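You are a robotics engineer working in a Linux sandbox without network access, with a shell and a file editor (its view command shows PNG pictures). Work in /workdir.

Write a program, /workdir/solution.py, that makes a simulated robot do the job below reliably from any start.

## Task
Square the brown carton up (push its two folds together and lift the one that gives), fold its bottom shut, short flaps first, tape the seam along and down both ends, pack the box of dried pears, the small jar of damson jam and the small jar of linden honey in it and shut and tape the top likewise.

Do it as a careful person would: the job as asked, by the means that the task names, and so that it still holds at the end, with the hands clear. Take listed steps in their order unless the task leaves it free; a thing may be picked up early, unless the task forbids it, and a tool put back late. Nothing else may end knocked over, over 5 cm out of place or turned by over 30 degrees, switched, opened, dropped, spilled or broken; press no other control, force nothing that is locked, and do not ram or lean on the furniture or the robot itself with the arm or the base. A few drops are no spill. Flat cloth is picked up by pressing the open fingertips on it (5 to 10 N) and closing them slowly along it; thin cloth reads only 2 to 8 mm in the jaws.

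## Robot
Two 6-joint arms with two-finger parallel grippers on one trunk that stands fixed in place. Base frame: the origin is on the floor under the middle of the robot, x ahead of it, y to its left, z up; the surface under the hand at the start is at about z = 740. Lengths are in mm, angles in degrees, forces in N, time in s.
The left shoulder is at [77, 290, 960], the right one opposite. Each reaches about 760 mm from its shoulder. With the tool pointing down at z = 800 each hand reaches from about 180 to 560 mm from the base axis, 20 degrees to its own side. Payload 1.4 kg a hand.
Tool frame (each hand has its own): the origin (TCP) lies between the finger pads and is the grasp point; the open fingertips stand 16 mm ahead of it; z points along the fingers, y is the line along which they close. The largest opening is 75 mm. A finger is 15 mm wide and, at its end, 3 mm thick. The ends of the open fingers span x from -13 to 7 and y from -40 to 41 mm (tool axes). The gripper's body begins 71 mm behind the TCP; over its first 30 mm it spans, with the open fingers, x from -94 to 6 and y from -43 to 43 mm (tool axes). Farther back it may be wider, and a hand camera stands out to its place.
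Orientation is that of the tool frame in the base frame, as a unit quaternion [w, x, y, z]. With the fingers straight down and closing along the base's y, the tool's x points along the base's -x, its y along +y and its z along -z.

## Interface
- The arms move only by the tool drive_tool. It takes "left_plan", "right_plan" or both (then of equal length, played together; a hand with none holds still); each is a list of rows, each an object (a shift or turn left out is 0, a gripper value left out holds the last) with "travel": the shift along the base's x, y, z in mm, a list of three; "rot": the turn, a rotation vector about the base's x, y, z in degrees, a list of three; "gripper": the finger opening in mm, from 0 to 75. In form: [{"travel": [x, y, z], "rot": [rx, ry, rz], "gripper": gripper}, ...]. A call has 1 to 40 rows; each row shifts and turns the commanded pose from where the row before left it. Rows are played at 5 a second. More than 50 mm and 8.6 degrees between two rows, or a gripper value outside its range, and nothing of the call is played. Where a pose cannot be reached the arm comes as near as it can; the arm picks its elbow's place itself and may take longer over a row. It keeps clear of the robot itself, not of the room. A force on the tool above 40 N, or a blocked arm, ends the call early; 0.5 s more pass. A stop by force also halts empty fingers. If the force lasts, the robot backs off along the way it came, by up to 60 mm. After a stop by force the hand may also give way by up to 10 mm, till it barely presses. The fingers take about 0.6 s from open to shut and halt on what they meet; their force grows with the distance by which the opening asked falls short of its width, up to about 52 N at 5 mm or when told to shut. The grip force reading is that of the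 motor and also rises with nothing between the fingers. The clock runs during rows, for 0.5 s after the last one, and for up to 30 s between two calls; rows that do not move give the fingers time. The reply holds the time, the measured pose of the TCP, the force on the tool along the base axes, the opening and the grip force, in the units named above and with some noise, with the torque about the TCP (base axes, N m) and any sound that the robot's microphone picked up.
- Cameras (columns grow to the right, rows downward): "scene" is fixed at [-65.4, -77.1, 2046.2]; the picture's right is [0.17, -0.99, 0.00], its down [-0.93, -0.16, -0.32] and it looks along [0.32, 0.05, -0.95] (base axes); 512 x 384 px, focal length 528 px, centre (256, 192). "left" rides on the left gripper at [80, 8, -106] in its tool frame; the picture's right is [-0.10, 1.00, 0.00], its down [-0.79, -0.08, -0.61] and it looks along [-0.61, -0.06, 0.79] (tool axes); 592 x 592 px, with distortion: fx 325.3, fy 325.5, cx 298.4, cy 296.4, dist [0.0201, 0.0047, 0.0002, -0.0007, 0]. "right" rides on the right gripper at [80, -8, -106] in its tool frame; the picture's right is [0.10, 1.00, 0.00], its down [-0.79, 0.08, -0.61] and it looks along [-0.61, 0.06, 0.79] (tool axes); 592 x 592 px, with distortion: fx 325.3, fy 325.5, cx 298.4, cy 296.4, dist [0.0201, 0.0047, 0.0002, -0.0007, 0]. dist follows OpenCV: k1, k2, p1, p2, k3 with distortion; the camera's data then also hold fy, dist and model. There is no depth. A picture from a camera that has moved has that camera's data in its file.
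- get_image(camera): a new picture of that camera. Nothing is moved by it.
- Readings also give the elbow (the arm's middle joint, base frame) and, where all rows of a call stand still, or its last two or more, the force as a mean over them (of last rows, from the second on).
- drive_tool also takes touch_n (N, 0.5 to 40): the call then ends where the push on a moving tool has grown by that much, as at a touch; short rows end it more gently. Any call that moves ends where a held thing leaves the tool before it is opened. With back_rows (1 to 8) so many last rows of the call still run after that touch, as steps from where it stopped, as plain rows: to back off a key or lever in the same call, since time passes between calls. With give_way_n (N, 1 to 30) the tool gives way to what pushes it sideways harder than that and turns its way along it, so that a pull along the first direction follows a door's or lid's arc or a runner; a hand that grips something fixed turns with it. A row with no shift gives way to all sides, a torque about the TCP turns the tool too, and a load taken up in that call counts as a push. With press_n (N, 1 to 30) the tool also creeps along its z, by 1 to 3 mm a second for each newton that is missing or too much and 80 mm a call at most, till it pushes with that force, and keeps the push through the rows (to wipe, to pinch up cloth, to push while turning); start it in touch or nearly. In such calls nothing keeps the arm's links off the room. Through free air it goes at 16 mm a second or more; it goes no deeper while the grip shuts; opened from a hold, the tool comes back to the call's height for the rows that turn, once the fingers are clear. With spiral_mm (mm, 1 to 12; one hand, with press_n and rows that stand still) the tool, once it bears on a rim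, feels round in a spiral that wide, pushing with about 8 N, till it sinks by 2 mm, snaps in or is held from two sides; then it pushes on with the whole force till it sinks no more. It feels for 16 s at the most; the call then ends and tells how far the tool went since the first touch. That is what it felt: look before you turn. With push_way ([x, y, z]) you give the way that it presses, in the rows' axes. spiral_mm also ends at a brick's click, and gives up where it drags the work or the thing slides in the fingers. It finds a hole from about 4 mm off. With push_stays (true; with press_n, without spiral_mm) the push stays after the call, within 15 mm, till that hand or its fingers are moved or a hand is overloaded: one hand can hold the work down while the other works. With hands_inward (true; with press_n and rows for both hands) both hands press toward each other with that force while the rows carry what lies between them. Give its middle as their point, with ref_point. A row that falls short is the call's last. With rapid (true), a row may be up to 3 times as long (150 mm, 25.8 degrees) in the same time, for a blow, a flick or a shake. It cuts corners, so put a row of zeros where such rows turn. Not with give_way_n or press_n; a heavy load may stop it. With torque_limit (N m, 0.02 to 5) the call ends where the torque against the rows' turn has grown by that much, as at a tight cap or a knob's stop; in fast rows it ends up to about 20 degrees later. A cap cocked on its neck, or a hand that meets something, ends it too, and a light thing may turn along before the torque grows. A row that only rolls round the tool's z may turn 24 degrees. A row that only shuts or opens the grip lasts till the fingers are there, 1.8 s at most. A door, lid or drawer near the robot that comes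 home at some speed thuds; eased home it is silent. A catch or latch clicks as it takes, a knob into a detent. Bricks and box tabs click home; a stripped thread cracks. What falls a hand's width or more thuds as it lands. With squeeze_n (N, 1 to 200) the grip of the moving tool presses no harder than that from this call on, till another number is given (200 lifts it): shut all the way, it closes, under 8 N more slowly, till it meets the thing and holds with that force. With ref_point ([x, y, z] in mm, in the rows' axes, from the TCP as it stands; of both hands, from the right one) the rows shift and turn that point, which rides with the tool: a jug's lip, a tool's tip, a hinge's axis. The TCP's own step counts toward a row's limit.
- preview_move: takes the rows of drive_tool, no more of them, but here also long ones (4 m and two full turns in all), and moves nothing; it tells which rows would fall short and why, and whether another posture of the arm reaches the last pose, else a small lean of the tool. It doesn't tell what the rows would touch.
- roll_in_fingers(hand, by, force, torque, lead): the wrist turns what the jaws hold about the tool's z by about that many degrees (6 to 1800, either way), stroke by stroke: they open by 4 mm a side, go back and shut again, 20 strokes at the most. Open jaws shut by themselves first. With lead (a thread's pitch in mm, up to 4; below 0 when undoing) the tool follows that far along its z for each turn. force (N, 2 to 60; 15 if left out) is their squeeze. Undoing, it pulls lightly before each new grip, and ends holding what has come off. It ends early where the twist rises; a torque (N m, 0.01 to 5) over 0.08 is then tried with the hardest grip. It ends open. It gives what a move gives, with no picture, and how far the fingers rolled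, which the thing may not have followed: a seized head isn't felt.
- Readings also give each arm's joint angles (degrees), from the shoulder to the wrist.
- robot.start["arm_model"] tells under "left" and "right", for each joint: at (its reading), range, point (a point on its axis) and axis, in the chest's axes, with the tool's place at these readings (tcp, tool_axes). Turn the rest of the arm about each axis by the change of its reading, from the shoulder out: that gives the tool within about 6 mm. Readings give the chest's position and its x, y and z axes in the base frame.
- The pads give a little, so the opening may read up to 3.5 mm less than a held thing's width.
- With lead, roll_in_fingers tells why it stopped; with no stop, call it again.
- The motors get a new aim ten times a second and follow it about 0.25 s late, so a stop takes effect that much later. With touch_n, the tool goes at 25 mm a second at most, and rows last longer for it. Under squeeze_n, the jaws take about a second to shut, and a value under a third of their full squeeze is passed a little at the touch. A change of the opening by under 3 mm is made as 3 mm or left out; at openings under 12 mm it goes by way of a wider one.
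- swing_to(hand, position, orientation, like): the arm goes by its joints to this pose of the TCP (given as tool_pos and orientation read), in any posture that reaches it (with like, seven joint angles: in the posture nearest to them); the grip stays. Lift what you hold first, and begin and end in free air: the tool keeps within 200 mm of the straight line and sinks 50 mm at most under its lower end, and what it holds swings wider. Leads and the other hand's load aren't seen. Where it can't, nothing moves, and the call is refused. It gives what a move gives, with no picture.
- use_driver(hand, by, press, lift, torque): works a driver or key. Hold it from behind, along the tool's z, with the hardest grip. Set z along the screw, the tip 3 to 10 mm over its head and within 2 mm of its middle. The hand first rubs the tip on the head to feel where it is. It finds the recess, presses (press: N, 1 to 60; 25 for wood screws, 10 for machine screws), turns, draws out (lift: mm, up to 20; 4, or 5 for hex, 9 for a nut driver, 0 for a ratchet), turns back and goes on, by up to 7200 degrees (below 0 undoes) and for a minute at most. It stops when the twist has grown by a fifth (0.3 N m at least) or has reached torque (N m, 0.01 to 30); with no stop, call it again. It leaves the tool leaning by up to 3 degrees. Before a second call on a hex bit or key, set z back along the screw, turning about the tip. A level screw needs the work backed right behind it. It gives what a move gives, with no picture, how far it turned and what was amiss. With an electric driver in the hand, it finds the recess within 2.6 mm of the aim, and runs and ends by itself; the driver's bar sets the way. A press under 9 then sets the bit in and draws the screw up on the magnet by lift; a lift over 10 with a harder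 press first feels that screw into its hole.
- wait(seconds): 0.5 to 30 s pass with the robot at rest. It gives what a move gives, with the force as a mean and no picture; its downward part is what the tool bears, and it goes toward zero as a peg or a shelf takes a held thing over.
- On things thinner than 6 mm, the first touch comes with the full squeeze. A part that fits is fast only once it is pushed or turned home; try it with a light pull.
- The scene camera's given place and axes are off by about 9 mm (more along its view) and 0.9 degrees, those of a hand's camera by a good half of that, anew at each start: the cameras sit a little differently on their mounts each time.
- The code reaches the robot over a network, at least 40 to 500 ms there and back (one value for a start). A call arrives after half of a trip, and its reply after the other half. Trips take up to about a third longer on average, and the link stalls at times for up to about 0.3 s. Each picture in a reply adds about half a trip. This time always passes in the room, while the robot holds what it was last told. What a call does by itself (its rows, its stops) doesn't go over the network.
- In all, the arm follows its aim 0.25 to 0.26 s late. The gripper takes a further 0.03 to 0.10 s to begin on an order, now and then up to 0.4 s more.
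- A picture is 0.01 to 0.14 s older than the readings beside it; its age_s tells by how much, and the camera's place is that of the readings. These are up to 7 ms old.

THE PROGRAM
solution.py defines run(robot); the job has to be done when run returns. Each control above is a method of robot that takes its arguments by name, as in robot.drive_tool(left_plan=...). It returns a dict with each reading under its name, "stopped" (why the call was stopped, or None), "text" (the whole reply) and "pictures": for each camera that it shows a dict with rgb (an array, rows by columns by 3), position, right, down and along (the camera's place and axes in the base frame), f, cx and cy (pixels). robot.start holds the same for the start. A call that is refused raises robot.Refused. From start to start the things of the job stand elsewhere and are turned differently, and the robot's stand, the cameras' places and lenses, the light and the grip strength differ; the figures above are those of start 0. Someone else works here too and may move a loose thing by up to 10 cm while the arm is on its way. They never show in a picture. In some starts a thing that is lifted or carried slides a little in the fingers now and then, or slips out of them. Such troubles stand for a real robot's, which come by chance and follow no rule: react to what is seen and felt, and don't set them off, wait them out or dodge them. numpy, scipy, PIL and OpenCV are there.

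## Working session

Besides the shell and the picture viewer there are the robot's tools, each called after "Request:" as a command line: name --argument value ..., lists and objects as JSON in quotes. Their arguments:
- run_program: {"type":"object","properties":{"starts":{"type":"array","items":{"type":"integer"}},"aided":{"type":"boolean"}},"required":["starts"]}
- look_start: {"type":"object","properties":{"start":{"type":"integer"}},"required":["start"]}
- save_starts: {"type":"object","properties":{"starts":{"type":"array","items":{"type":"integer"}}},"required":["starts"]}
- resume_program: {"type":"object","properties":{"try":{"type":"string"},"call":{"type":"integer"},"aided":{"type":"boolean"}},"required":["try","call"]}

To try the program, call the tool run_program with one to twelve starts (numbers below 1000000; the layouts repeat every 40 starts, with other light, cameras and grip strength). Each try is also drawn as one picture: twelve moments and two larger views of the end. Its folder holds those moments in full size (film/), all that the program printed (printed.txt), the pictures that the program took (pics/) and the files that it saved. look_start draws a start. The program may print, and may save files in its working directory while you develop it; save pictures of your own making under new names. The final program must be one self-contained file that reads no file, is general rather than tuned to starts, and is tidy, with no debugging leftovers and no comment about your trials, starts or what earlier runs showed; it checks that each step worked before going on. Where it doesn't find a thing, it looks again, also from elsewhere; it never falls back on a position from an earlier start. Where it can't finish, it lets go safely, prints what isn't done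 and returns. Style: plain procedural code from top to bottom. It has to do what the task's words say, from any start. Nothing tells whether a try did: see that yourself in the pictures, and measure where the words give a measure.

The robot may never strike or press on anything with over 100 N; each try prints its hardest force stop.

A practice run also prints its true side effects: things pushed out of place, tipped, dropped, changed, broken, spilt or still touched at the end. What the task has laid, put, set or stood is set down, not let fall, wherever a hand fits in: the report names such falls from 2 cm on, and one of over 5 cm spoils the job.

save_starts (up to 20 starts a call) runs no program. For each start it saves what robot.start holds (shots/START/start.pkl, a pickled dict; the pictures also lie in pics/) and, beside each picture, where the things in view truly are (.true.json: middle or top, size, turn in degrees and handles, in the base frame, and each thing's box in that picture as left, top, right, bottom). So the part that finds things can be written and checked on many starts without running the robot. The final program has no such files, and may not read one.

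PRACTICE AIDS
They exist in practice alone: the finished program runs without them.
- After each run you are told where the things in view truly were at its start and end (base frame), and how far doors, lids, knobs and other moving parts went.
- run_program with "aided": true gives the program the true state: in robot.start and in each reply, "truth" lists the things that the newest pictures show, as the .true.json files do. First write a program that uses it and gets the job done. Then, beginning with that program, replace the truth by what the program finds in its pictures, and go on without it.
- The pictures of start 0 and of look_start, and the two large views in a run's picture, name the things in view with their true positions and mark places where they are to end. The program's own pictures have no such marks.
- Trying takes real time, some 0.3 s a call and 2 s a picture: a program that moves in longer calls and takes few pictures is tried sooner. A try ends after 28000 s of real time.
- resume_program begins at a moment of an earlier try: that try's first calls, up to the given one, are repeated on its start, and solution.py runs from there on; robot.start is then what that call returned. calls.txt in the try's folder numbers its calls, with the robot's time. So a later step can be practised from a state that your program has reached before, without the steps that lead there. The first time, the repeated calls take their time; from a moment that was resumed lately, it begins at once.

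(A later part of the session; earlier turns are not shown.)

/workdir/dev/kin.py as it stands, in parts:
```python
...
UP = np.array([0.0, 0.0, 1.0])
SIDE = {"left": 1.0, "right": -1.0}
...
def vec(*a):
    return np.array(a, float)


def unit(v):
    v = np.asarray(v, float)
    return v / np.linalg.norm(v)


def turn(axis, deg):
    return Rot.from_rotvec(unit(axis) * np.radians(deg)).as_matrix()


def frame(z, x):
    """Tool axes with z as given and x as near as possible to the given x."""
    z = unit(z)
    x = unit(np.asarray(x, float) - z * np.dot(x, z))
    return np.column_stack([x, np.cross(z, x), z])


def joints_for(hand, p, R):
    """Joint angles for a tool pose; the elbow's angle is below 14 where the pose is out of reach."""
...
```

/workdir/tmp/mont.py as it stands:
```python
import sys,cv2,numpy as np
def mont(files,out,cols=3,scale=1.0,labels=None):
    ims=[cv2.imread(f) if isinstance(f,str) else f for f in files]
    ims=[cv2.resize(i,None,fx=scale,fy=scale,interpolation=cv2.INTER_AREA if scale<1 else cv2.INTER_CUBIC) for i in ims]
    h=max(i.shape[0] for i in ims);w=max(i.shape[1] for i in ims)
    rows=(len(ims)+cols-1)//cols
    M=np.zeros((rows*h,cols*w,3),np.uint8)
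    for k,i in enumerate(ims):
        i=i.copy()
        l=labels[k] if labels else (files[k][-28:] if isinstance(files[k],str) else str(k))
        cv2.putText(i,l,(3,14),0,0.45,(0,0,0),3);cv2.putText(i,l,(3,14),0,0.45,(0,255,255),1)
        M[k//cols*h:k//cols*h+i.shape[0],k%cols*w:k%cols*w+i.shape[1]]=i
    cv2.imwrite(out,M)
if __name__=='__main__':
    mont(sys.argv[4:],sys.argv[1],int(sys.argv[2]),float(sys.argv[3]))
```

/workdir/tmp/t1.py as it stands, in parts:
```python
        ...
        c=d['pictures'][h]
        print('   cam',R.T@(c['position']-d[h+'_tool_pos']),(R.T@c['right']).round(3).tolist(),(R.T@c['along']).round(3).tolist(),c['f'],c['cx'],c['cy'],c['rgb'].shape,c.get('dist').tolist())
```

View /workdir/tmp/m.png

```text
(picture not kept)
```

```bash
cd /workdir
cat > dev/x0.py <<'E'
import os,time,pickle
np.set_printoptions(precision=1,suppress=True,linewidth=150)
def pose(r,h):
    q=list(r[h+'_orientation'])
    return np.array(r[h+'_tool_pos'],float),Rot.from_quat(q[1:]+q[:1]).as_matrix()
def rows(p0,R0,p1,R1,v=30,w=6):
    rv=np.degrees(Rot.from_matrix(R1@R0.T).as_rotvec())
    n=int(max(1,np.ceil(np.linalg.norm(p1-p0)/v),np.ceil(np.linalg.norm(rv)/w)))
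    return [{'travel':((p1-p0)/n).tolist(),'rot':(rv/n).tolist()} for _ in range(n)]
cam=vec(80,-8,-106);al=unit(vec(-0.35,0.03,0.93))
def view(target,dist,z,x):
    R1=frame(z,x);return vec(*target)-R1@(cam+al*dist),R1
N=(600,-480,770)
views=[view((470,-460,770),330,(0.3,-0.1,-1),(-1,0,0)),
       view(N,240,(0.4,-0.35,-1),(0.3,1,0)),
       view(N,200,(0.4,-0.75,-0.8),(0.3,1,0)),
       view(N,200,(0.25,0.2,-1),(0.3,1,0)),
       view((470,-470,770),330,(0.1,0.3,-1),(0.3,1,0)),
       view((470,-460,770),330,(0.3,-0.1,-1),(-1,0,0)),
       view(N,210,(0.3,-0.1,-1),(-0.4,-1,0)),
       view((470,-460,770),330,(0.3,-0.1,-1),(-1,0,0)),
       view((690,-100,880),330,(0.75,0.1,-0.65),(-1,0,0)),
       ]
def run(robot):
    r=robot.start
    p,R=pose(r,'right')
    for p1,R1 in views:
        r=robot.drive_tool(right_plan=rows(p,R,p1,R1));p,R=p1,R1
        print(p1,r['right_tool_pos'],r['stopped'])
        g=robot.get_image(camera='right')
if __name__=='__main__':
    for p1,R1 in views: print('goal',p1,joints_for('right',p1,R1))
E
cat dev/kin.py dev/x0.py > solution.py; python3 solution.py
```

```text
goal [ 377.3 -443.7  953.2] [-22.1   9.5 100.1  52.9  88.9 -22.7]
goal [ 560.4 -439.5  874.2] [-16.8  35.4  86.7  32.  101.2  89.9]
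goal [ 568.5 -435.4  830.7] [ -8.1  38.4  99.5  10.1 126.   98.5]
goal [ 580.3 -505.   845.2] [-30.6  78.4   1.2  81.4  73.4  75.7]
goal [ 458.6 -494.3  974.2] [-37.3  54.   31.8 100.   73.4  68.5]
goal [ 377.3 -443.7  953.2] [-22.1   9.5 100.1  52.9  88.9 -22.7]
goal [ 574.9 -465.1  855.8] [-12.6  50.7  62.5  49.3  91.7 -81.3]
goal [ 377.3 -443.7  953.2] [-22.1   9.5 100.1  52.9  88.9 -22.7]
goal [ 513.7 -118.1  984.9] [ 24.1  14.9  98.   19.  102.5  22.5]
```

```bash
cd /workdir; sed -i 's/view(N,200,(0.25,0.2,-1),(0.3,1,0))/view(N,200,(0.4,0.2,-1),(0.3,1,0))/; s/view((470,-470,770),330,(0.1,0.3,-1),(0.3,1,0))/view((470,-470,770),330,(0.35,0.2,-1),(0.3,1,0))/' dev/x0.py; cat dev/kin.py dev/x0.py > solution.py; python3 solution.py | sed -n 4,5p
```

```text
goal [ 570.3 -504.4  842.1] [-32.1  62.1  48.4  56.4  69.6  74.4]
goal [ 409.9 -472.9  966.9] [-40.5  21.4  87.6  63.3  69.4  65.4]
```

Request:
run_program --starts '[0]' --aided true

```text
start 0: the program ran to its end; ended at 32 s after 18 calls; force stops 0; side effects: none; picture: runs/004_start0/film.png
truly, at the start (base frame, mm): brown carton middle [322.0, -118.0, 742.0], turned -3.0 degrees; box of dried pears middle [477.0, 220.0, 770.0], turned 63.0 degrees; brown carton inside top [320.0, -163.0, 813.0], turned -3.0 degrees; small jar of damson jam middle [380.0, 163.0, 776.0], turned 171.0 degrees; small jar of linden honey middle [363.0, 263.0, 776.0], turned 80.0 degrees; brown carton left wall middle [292.0, -117.0, 748.0], turned to 2.0 degrees (shut 90.0, open 0.0); brown carton left top flap middle [296.0, -34.0, 748.0], turned to 0.0 degrees (shut 90.0, open 0.0); brown carton front top flap middle [326.0, -32.0, 742.0], turned to 0.0 degrees (shut 90.0, open 0.0); brown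 carton left bottom flap middle [288.0, -199.0, 748.0], turned to 0.0 degrees (shut 90.0, open 0.0); brown carton front bottom flap middle [318.0, -204.0, 742.0], turned to 0.0 degrees (shut 90.0, open 0.0); brown carton back wall middle [462.0, -125.0, 751.0], turned to 178.0 degrees (shut 90.0, open 0.0); brown carton back top flap middle [466.0, -38.0, 751.0], turned to 0.0 degrees (shut 90.0, open 0.0); brown carton back bottom flap middle [458.0, -211.0, 751.0], turned to 0.0 degrees (shut 90.0, open 0.0); carton leaflet middle [696.0, -101.0, 873.0], turned -80.0 degrees; red tape gun middle [451.0, -459.0, 769.0], turned 10.0 degrees
truly, at the end (base frame, mm): brown carton middle [322.0, -118.0, 742.0], turned -3.0 degrees; box of dried pears middle [477.0, 220.0, 770.0], turned 63.0 degrees; brown carton inside top [320.0, -163.0, 813.0], turned -3.0 degrees; small jar of damson jam middle [380.0, 163.0, 776.0], turned 171.0 degrees; small jar of linden honey middle [363.0, 263.0, 776.0], turned 80.0 degrees; brown carton back wall middle [462.0, -125.0, 751.0], turned to 178.0 degrees (shut 90.0, open 0.0); carton leaflet middle [696.0, -101.0, 873.0], turned -80.0 degrees; brown carton back bottom flap middle [458.0, -211.0, 751.0], turned to 0.0 degrees (shut 90.0, open 0.0); brown carton back top flap middle [466.0, -38.0, 751.0], turned to 0.0 degrees (shut 90.0, open 0.0); brown carton left top flap middle [296.0, -34.0, 748.0], turned to 0.0 degrees (shut 90.0, open 0.0); brown carton front top flap middle [326.0, -32.0, 742.0], turned to 0.0 degrees (shut 90.0, open 0.0); brown carton front bottom flap middle [318.0, -204.0, 742.0], turned to 0.0 degrees (shut 90.0, open 0.0); brown carton left wall middle [292.0, -117.0, 748.0], turned to 2.0 degrees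 (shut 90.0, open 0.0); brown carton left bottom flap middle [288.0, -199.0, 748.0], turned to 0.0 degrees (shut 90.0, open 0.0); red tape gun middle [451.0, -459.0, 769.0], turned 10.0 degrees
truly, parts that move: brown carton left wall turns from 90 (shut) to 0 (open) degrees: 2 at the start, 2 to 2 on the way, 2 at the end; brown carton left top flap turns from 90 (shut) to 0 (open) degrees: 0 at the start, 0 to 0 on the way, 0 at the end; brown carton front top flap turns from 90 (shut) to 0 (open) degrees: 0 at the start, 0 to 0 on the way, 0 at the end; brown carton left bottom flap turns from 90 (shut) to 0 (open) degrees: 0 at the start, 0 to 0 on the way, 0 at the end; brown carton front bottom flap turns from 90 (shut) to 0 (open) degrees: 0 at the start, 0 to 0 on the way, 0 at the end; brown carton back wall turns from 90 (shut) to 0 (open) degrees: 178 at the start, 178 to 178 on the way, 178 at the end; brown carton back top flap turns from 90 (shut) to 0 (open) degrees: 0 at the start, 0 to 0 on the way, 0 at the end; brown carton back bottom flap turns from 90 (shut) to 0 (open) degrees: 0 at the start, 0 to 0 on the way, 0 at the end
[ 377.3 -443.7  953.2] [365.5, -439.8, 951.7] None
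[ 560.4 -439.5  874.2] [550.1, -436.9, 874.4] None
[ 568.5 -435.4  830.7] [567.5, -430.3, 835.2] None
[ 570.3 -504.4  842.1] [576.1, -514.8, 848.1] None
[ 409.9 -472.9  966.9] [415.3, -481.4, 963.7] None
[ 377.3 -443.7  953.2] [375.2, -443.9, 949.3] None
[ 574.9 -465.1  855.8] [574.1, -468.0, 861.4] None
[ 377.3 -443.7  953.2] [384.7, -449.2, 951.5] None
[ 513.7 -118.1  984.9] [502.2, -124.5, 978.6] None
```

```bash
cd /workdir; f=($(ls runs/004_start0/pics/*right.png)); python3 tmp/mont.py tmp/m.png 3 1.0 ${f[2]} ${f[3]} ${f[4]} ${f[5]} ${f[7]} ${f[9]}; echo ${f[@]}
```

```text
runs/004_start0/pics/000_right.png runs/004_start0/pics/002_right.png runs/004_start0/pics/005_right.png runs/004_start0/pics/007_right.png runs/004_start0/pics/009_right.png runs/004_start0/pics/012_right.png runs/004_start0/pics/015_right.png runs/004_start0/pics/017_right.png runs/004_start0/pics/020_right.png runs/004_start0/pics/022_right.png
```

View /workdir/tmp/m.png

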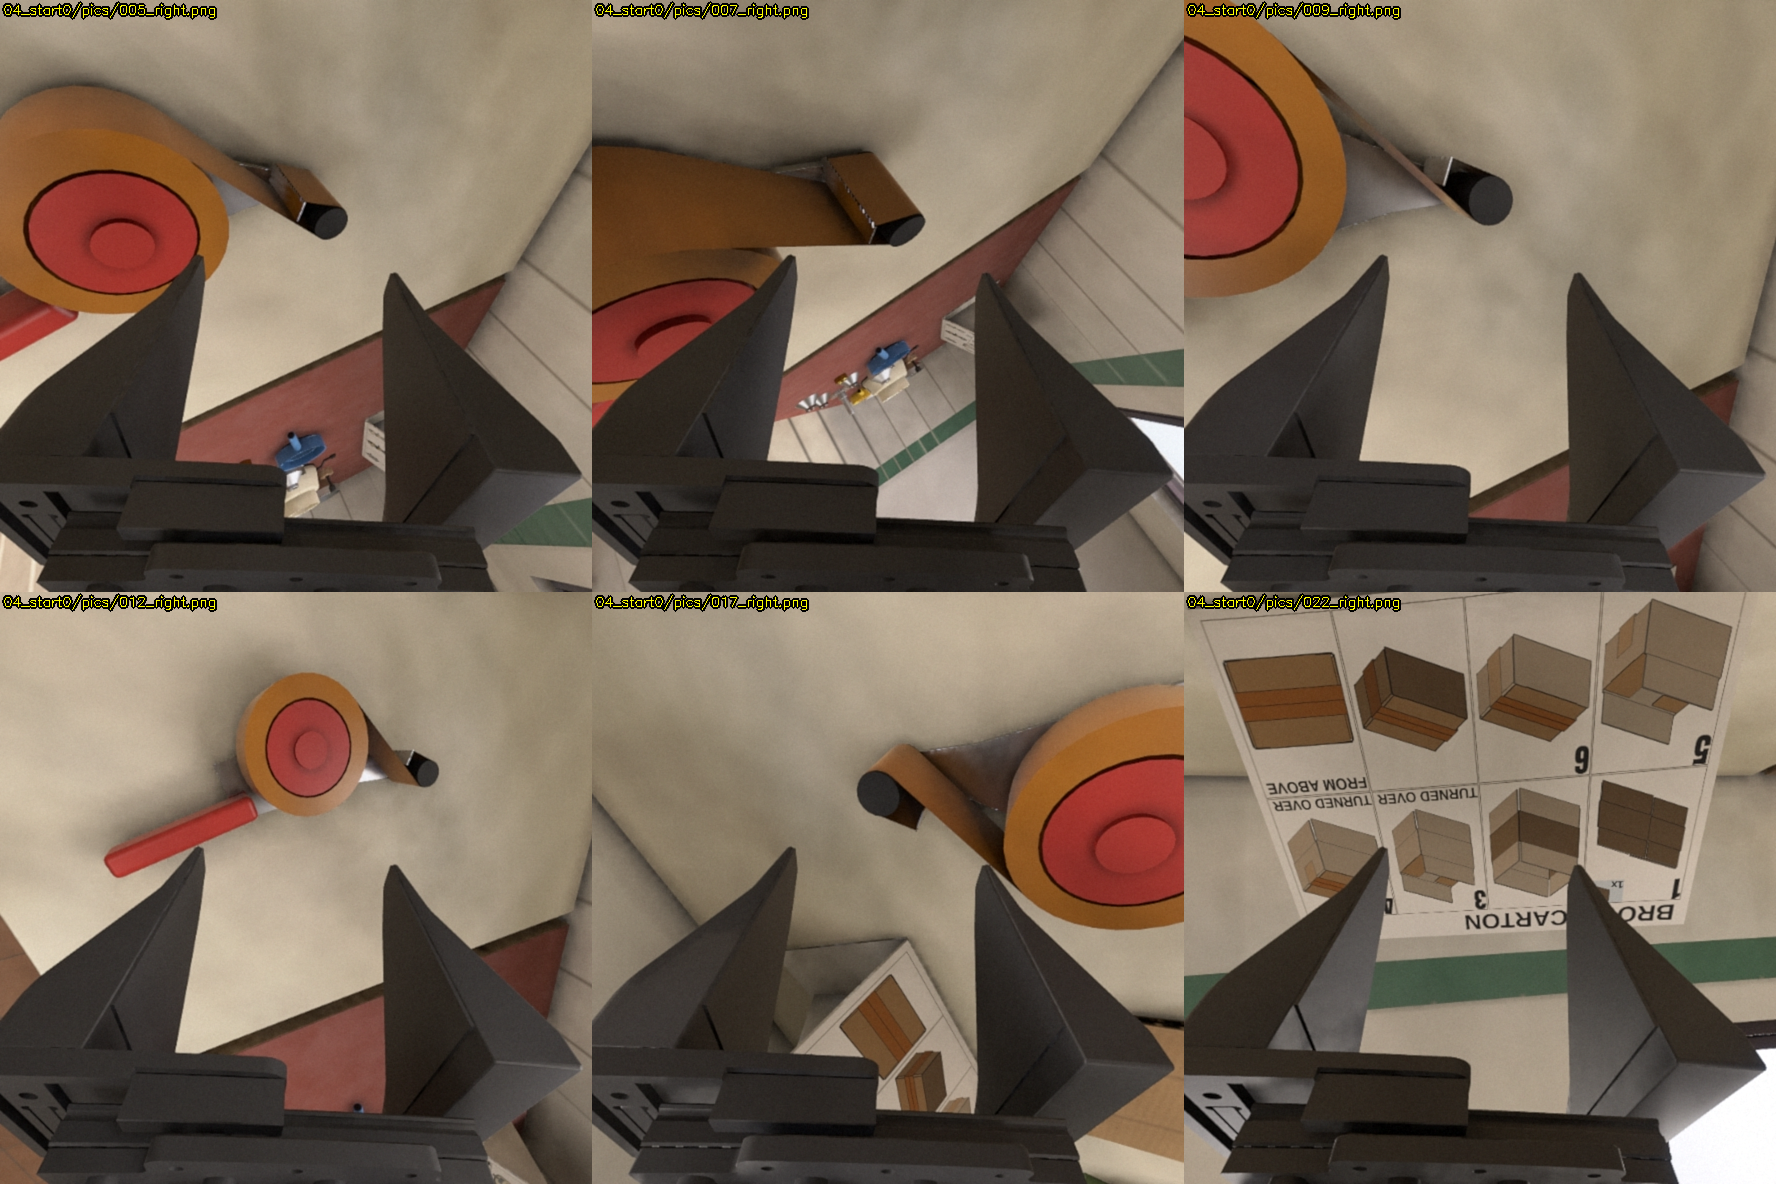

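View /workdir/runs/004_start0/film.png

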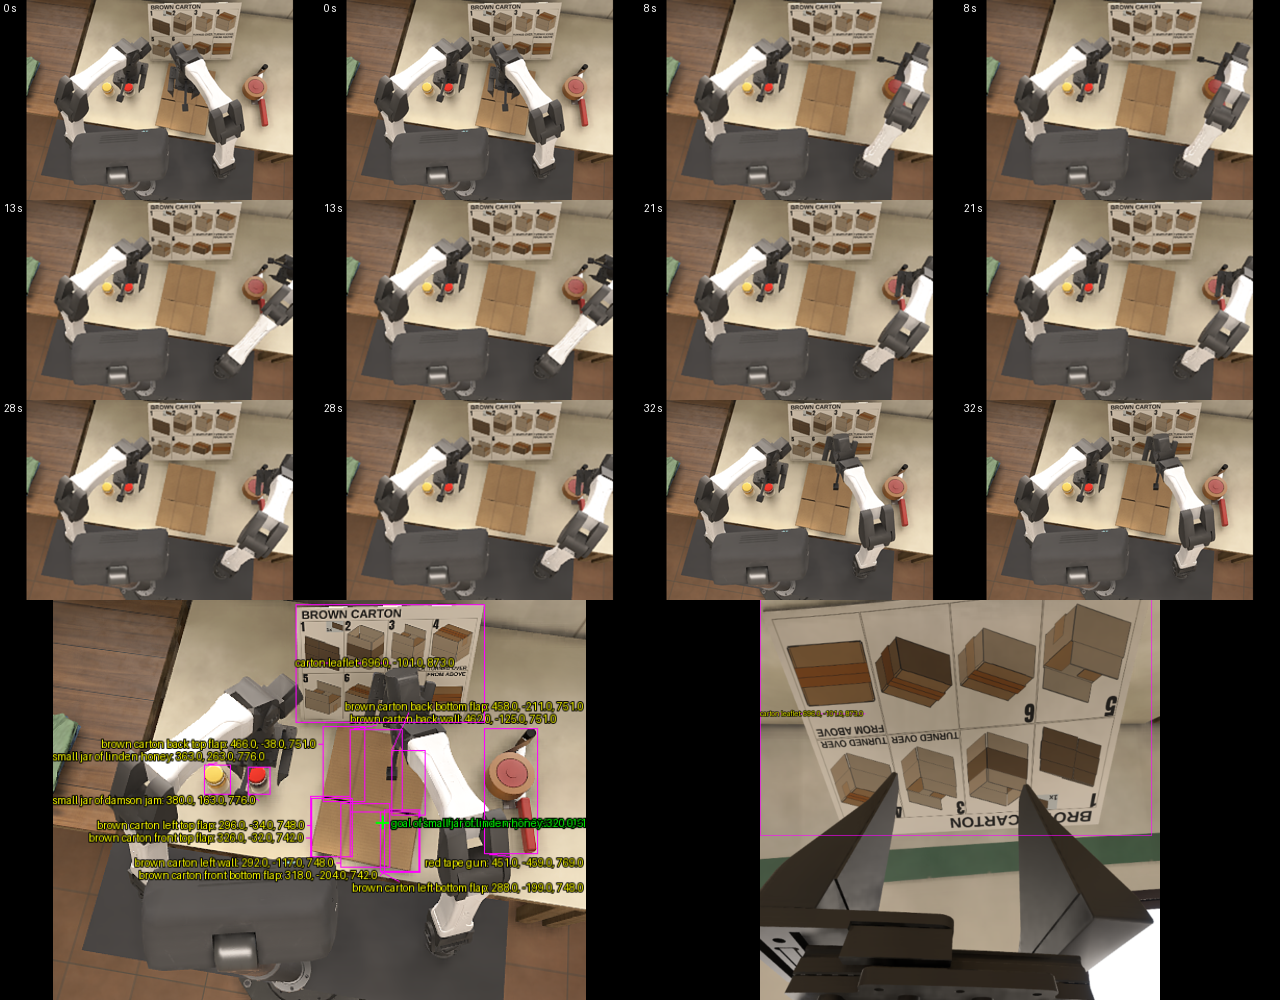

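```bash
cd /workdir; cat > tmp/util.py <<'E'
import json,cv2,numpy as np,pickle,glob,sys
sys.path.insert(0,'/workdir/dev'); sys.path.insert(0,'/workdir/tmp')
from mont import mont
np.set_printoptions(precision=1,suppress=True,linewidth=160)
def loadpic(f):
    c=json.load(open(f.replace('.png','.json')))
    c={k:(np.array(v) if isinstance(v,list) else v) for k,v in c.items()}
    c['rgb']=cv2.imread(f)[:,:,::-1].copy();return c
def proj(c,P):
    P=np.asarray(P,float);d=P-c['position']
    z=d@c['along'];x=d@c['right']/z;y=d@c['down']/z
    if 'dist' in c:
        k1,k2,p1,p2,k3=c['dist'];r=x*x+y*y;g=1+k1*r+k2*r*r+k3*r**3
        x,y=x*g+2*p1*x*y+p2*(r+2*x*x),y*g+p1*(r+2*y*y)+2*p2*x*y
    return np.stack([c['cx']+c['f']*x,c['cy']+c.get('fy',c['f'])*y],-1)
def rect(c,o,u,v,ur,vr,s=3,grid=10):
    a=np.arange(ur[0],ur[1],1/s);b=np.arange(vr[1],vr[0],-1/s)
    A,B=np.meshgrid(a,b);P=np.array(o)+A[...,None]*np.array(u)+B[...,None]*np.array(v)
    m=proj(c,P).astype(np.float32);im=cv2.remap(c['rgb'][:,:,::-1].copy(),m[...,0],m[...,1],cv2.INTER_CUBIC)
    if grid:
        ov=im.copy()
        for g in range(int(np.ceil(ur[0]/grid))*grid,ur[1],grid):
            x=int((g-ur[0])*s);cv2.line(ov,(x,0),(x,im.shape[0]),(255,255,0) if g%50 else (255,0,0),1)
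            if g%50==0: cv2.putText(im,str(g),(x,12),0,0.45,(0,0,0),1);cv2.putText(ov,str(g),(x,12),0,0.45,(0,0,0),1)
        for g in range(int(np.ceil(vr[0]/grid))*grid,vr[1],grid):
            y=int((vr[1]-g)*s);cv2.line(ov,(0,y),(im.shape[1],y),(255,255,0) if g%50 else (255,0,0),1)
            if g%50==0: cv2.putText(im,str(g),(0,y),0,0.45,(0,0,0),1);cv2.putText(ov,str(g),(0,y),0,0.45,(0,0,0),1)
        im=cv2.addWeighted(im,0.7,ov,0.3,0)
    return im
E
python3 -c "
import sys; sys.path.insert(0,'tmp')
from util import *
a=np.radians(10);u=(np.cos(a),np.sin(a),0);v=(-np.sin(a),np.cos(a),0)
c=loadpic('runs/004_start0/pics/012_right.png')
c2=loadpic('runs/004_start0/pics/002_right.png')
c3=loadpic('runs/004_start0/pics/009_right.png')
ims=[rect(c,(451,-459,794),u,v,(-190,190),(-90,90),2.5),rect(c,(451,-459,784),u,v,(-190,190),(-90,90),2.5),rect(c2,(451,-459,794),u,v,(-190,190),(-90,90),2.5),rect(c3,(451,-459,794),u,v,(40,192),(-90,-18),6.25)]
mont(ims,'tmp/m.png',2,labels=['']*4)
"
```

```text
(no output)
```

View /workdir/tmp/m.png

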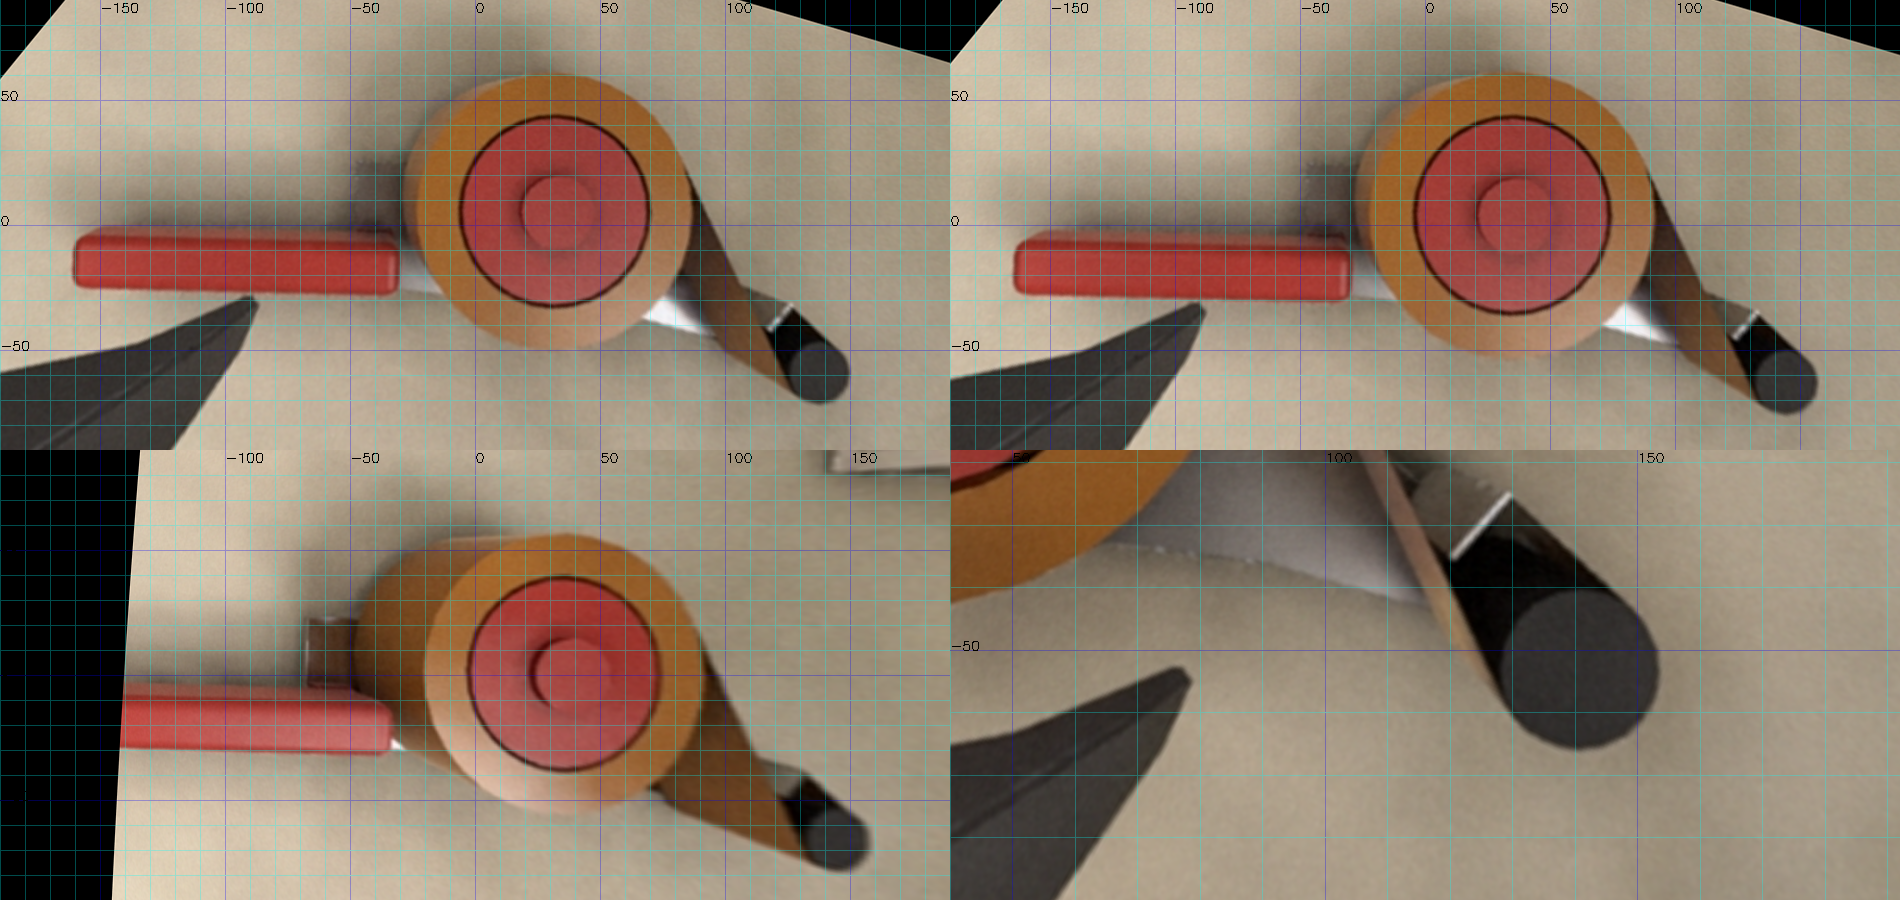

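```bash
cd /workdir
cat >> dev/kin.py <<'E'


def pose_for(hand, q):
    """Tool pose at these joint angles."""
    s = SIDE[hand]
    base = turn(UP, -s * q[0])
    upper = base @ turn((0, 1, 0), q[1])
    fore = upper @ turn((0, 1, 0), q[2] - 90)
    wrist = fore @ turn((0, 1, 0), q[3])
    R = wrist @ turn(UP, s * (q[4] - 90)) @ turn((1, 0, 0), -s * q[5]) @ turn((0, 1, 0), 90)
    p = (vec(60, 300 * s, 960) + base @ vec(20, 0, 0) + upper @ vec(0, 0, 264) + fore @ vec(245, 0, 60)
         + wrist @ vec(74, 0, 0) + R @ vec(44, 0, 166.25))
    return p, R
E
cat > dev/x0.py <<'E'
import os,time,pickle
np.set_printoptions(precision=1,suppress=True,linewidth=150)
def pose(r,h):
    q=list(r[h+'_orientation'])
    return np.array(r[h+'_tool_pos'],float),Rot.from_quat(q[1:]+q[:1]).as_matrix()
def rows(p0,R0,p1,R1,n):
    rv=np.degrees(Rot.from_matrix(R1@R0.T).as_rotvec())
    return [{'travel':((p1-p0)/n).tolist(),'rot':(rv/n).tolist()} for _ in range(n)]+[{'travel':[0,0,0]}]*3
def run(robot):
    r=robot.start
    cmd={h:pose(r,h) for h in SIDE}
    rng=np.random.default_rng(0);log=[]
    q0=vec(0,15,90,50,90,0)
    q={h:q0 for h in SIDE}
    for k in range(36):
        for h in SIDE:
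            if k%3==0: q[h]=q0+rng.uniform(-1,1,6)*vec(15,12,12,25,30,40)
            else: q[h]=q[h]+rng.choice([-1,1],6)*(4 if k%3==1 else 1)
        new={h:pose_for(h,q[h]) for h in SIDE}
        r=robot.drive_tool(**{h+'_plan':rows(*cmd[h],*new[h],14 if k%3==0 else 5) for h in SIDE})
        cmd=new
        r.pop('truth',None)
        log.append((dict(q),r))
        if r['stopped']: print(k,r['stopped'])
    pickle.dump(log,open('log.pkl','wb'))
E
cat dev/kin.py dev/x0.py > solution.py
```

```text
(no output)
```

Request:
run_program --starts '[1,24]' --aided true

```text
start 1: the program ran to its end; ended at 114 s after 36 calls; force stops 0; side effects: none; picture: runs/005_start1/film.png
truly, at the start (base frame, mm): brown carton middle [446.0, -31.0, 742.0], turned -75.0 degrees; box of dried pears middle [648.0, 197.0, 770.0], turned -98.0 degrees; brown carton inside top [403.0, -43.0, 813.0], turned -75.0 degrees; small jar of damson jam middle [620.0, 29.0, 776.0], turned 70.0 degrees; small jar of linden honey middle [533.0, 219.0, 776.0], turned -125.0 degrees; brown carton front bottom flap middle [363.0, -54.0, 742.0], turned to 0.0 degrees (shut 90.0, open 0.0); brown carton left bottom flap middle [359.0, -24.0, 748.0], turned to 0.0 degrees (shut 90.0, open 0.0); brown carton back bottom flap middle [399.0, -189.0, 751.0], turned to 0.0 degrees (shut 90.0, open 0.0); brown carton left wall middle [438.0, -2.0, 748.0], turned to 2.0 degrees (shut 90.0, open 0.0); brown carton right bottom flap middle [411.0, -217.0, 744.0], turned to -0.0 degrees (shut 90.0, open 0.0); brown carton back wall middle [482.0, -167.0, 751.0], turned to 178.0 degrees (shut 90.0, open 0.0); brown carton right wall middle [490.0, -196.0, 744.0], turned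 to 2.0 degrees (shut 90.0, open 0.0); brown carton left top flap middle [518.0, 19.0, 748.0], turned to 0.0 degrees (shut 90.0, open 0.0); brown carton front top flap middle [529.0, -9.0, 742.0], turned to 0.0 degrees (shut 90.0, open 0.0); brown carton back top flap middle [566.0, -144.0, 751.0], turned to 0.0 degrees (shut 90.0, open 0.0); brown carton right top flap middle [570.0, -174.0, 744.0], turned to -0.0 degrees (shut 90.0, open 0.0)
truly, at the end (base frame, mm): brown carton middle [446.0, -31.0, 742.0], turned -75.0 degrees; box of dried pears middle [648.0, 197.0, 770.0], turned -98.0 degrees; brown carton inside top [403.0, -43.0, 813.0], turned -75.0 degrees; small jar of damson jam middle [620.0, 29.0, 776.0], turned 70.0 degrees; small jar of linden honey middle [533.0, 219.0, 776.0], turned -125.0 degrees; brown carton right bottom flap middle [411.0, -217.0, 744.0], turned to -0.0 degrees (shut 90.0, open 0.0); brown carton right wall middle [490.0, -196.0, 744.0], turned to 2.0 degrees (shut 90.0, open 0.0); brown carton back wall middle [482.0, -167.0, 751.0], turned to 178.0 degrees (shut 90.0, open 0.0); brown carton back bottom flap middle [399.0, -189.0, 751.0], turned to 0.0 degrees (shut 90.0, open 0.0); brown carton right top flap middle [570.0, -174.0, 744.0], turned to -0.0 degrees (shut 90.0, open 0.0); brown carton back top flap middle [566.0, -144.0, 751.0], turned to 0.0 degrees (shut 90.0, open 0.0); brown carton front bottom flap middle [363.0, -54.0, 742.0], turned to 0.0 degrees (shut 90.0, open 0.0); brown carton left bottom flap middle [359.0, -24.0, 748.0], turned to 0.0 degrees (shut 90.0, open 0.0); brown carton left wall middle [438.0, -2.0, 748.0], turned to 2.0 degrees (shut 90.0, open 0.0); red tape gun middle [541.0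, -528.0, 769.0], turned 32.0 degrees; brown carton front top flap middle [529.0, -9.0, 742.0], turned to 0.0 degrees (shut 90.0, open 0.0)
truly, parts that move: brown carton front bottom flap turns from 90 (shut) to 0 (open) degrees: 0 at the start, 0 to 0 on the way, 0 at the end; brown carton left bottom flap turns from 90 (shut) to 0 (open) degrees: 0 at the start, 0 to 0 on the way, 0 at the end; brown carton back bottom flap turns from 90 (shut) to 0 (open) degrees: 0 at the start, 0 to 0 on the way, 0 at the end; brown carton left wall turns from 90 (shut) to 0 (open) degrees: 2 at the start, 2 to 2 on the way, 2 at the end; brown carton right bottom flap turns from 90 (shut) to 0 (open) degrees: -0 at the start, -0 to -0 on the way, -0 at the end; brown carton back wall turns from 90 (shut) to 0 (open) degrees: 178 at the start, 178 to 178 on the way, 178 at the end; brown carton right wall turns from 90 (shut) to 0 (open) degrees: 2 at the start, 2 to 2 on the way, 2 at the end; brown carton left top flap turns from 90 (shut) to 0 (open) degrees: 0 at the start, 0 to 0 on the way, 0 at the end

start 24: the program ran to its end; ended at 110 s after 36 calls; force stops 0; side effects: none; picture: runs/005_start24/film.png
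truly, at the start (base frame, mm): brown carton middle [443.0, -145.0, 742.0], turned -81.0 degrees; box of dried pears middle [423.0, 24.0, 770.0], turned 164.0 degrees; brown carton inside top [399.0, -152.0, 813.0], turned -81.0 degrees; small jar of damson jam middle [348.0, 161.0, 776.0], turned 8.0 degrees; small jar of linden honey middle [495.0, 163.0, 776.0], turned -27.0 degrees; brown carton left bottom flap middle [357.0, -128.0, 748.0], turned to 0.0 degrees (shut 90.0, open 0.0); brown carton front bottom flap middle [357.0, -158.0, 742.0], turned to 0.0 degrees (shut 90.0, open 0.0); brown carton left wall middle [438.0, -115.0, 748.0], turned to 2.0 degrees (shut 90.0, open 0.0); brown carton back bottom flap middle [379.0, -297.0, 751.0], turned to 0.0 degrees (shut 90.0, open 0.0); brown carton back wall middle [464.0, -283.0, 751.0], turned to 178.0 degrees (shut 90.0, open 0.0); brown carton left top flap middle [520.0, -103.0, 748.0], turned to 0.0 degrees (shut 90.0, open 0.0); brown carton front top flap middle [528.0, -132.0, 742.0], turned to 0.0 degrees (shut 90.0, open 0.0); brown carton back top flap middle [549.0, -270.0, 751.0], turned to 0.0 degrees (shut 90.0, open 0.0)
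truly, at the end (base frame, mm): brown carton middle [443.0, -145.0, 742.0], turned -81.0 degrees; box of dried pears middle [423.0, 24.0, 770.0], turned 164.0 degrees; brown carton inside top [399.0, -152.0, 813.0], turned -81.0 degrees; small jar of damson jam middle [348.0, 161.0, 776.0], turned 8.0 degrees; small jar of linden honey middle [495.0, 163.0, 776.0], turned -27.0 degrees; brown carton back wall middle [464.0, -283.0, 751.0], turned to 178.0 degrees (shut 90.0, open 0.0); brown carton back top flap middle [549.0, -270.0, 751.0], turned to 0.0 degrees (shut 90.0, open 0.0); brown carton back bottom flap middle [379.0, -297.0, 751.0], turned to 0.0 degrees (shut 90.0, open 0.0); brown carton left wall middle [438.0, -115.0, 748.0], turned to 2.0 degrees (shut 90.0, open 0.0); brown carton front top flap middle [528.0, -132.0, 742.0], turned to 0.0 degrees (shut 90.0, open 0.0); brown carton front bottom flap middle [357.0, -158.0, 742.0], turned to 0.0 degrees (shut 90.0, open 0.0); brown carton left top flap middle [520.0, -103.0, 748.0], turned to 0.0 degrees (shut 90.0, open 0.0); brown carton left bottom flap middle [357.0, -128.0, 748.0], turned to 0.0 degrees (shut 90.0, open 0.0); carton leaflet middle [768.0, -172.0, 873.0], turned -95.0 degrees; red tape gun middle [548.0, -546.0, 769.0], turned -10.0 degrees; folded green t-shirt middle [427.0, 690.0, 771.0], turned -89.0 degrees
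truly, parts that move: brown carton left bottom flap turns from 90 (shut) to 0 (open) degrees: 0 at the start, 0 to 0 on the way, 0 at the end; brown carton front bottom flap turns from 90 (shut) to 0 (open) degrees: 0 at the start, 0 to 0 on the way, 0 at the end; brown carton left wall turns from 90 (shut) to 0 (open) degrees: 2 at the start, 2 to 2 on the way, 2 at the end; brown carton back bottom flap turns from 90 (shut) to 0 (open) degrees: 0 at the start, 0 to 0 on the way, 0 at the end; brown carton back wall turns from 90 (shut) to 0 (open) degrees: 178 at the start, 178 to 178 on the way, 178 at the end; brown carton left top flap turns from 90 (shut) to 0 (open) degrees: 0 at the start, 0 to 0 on the way, 0 at the end; brown carton front top flap turns from 90 (shut) to 0 (open) degrees: 0 at the start, 0 to 0 on the way, 0 at the end; brown carton back top flap turns from 90 (shut) to 0 (open) degrees: 0 at the start, 0 to 0 on the way, 0 at the end
```

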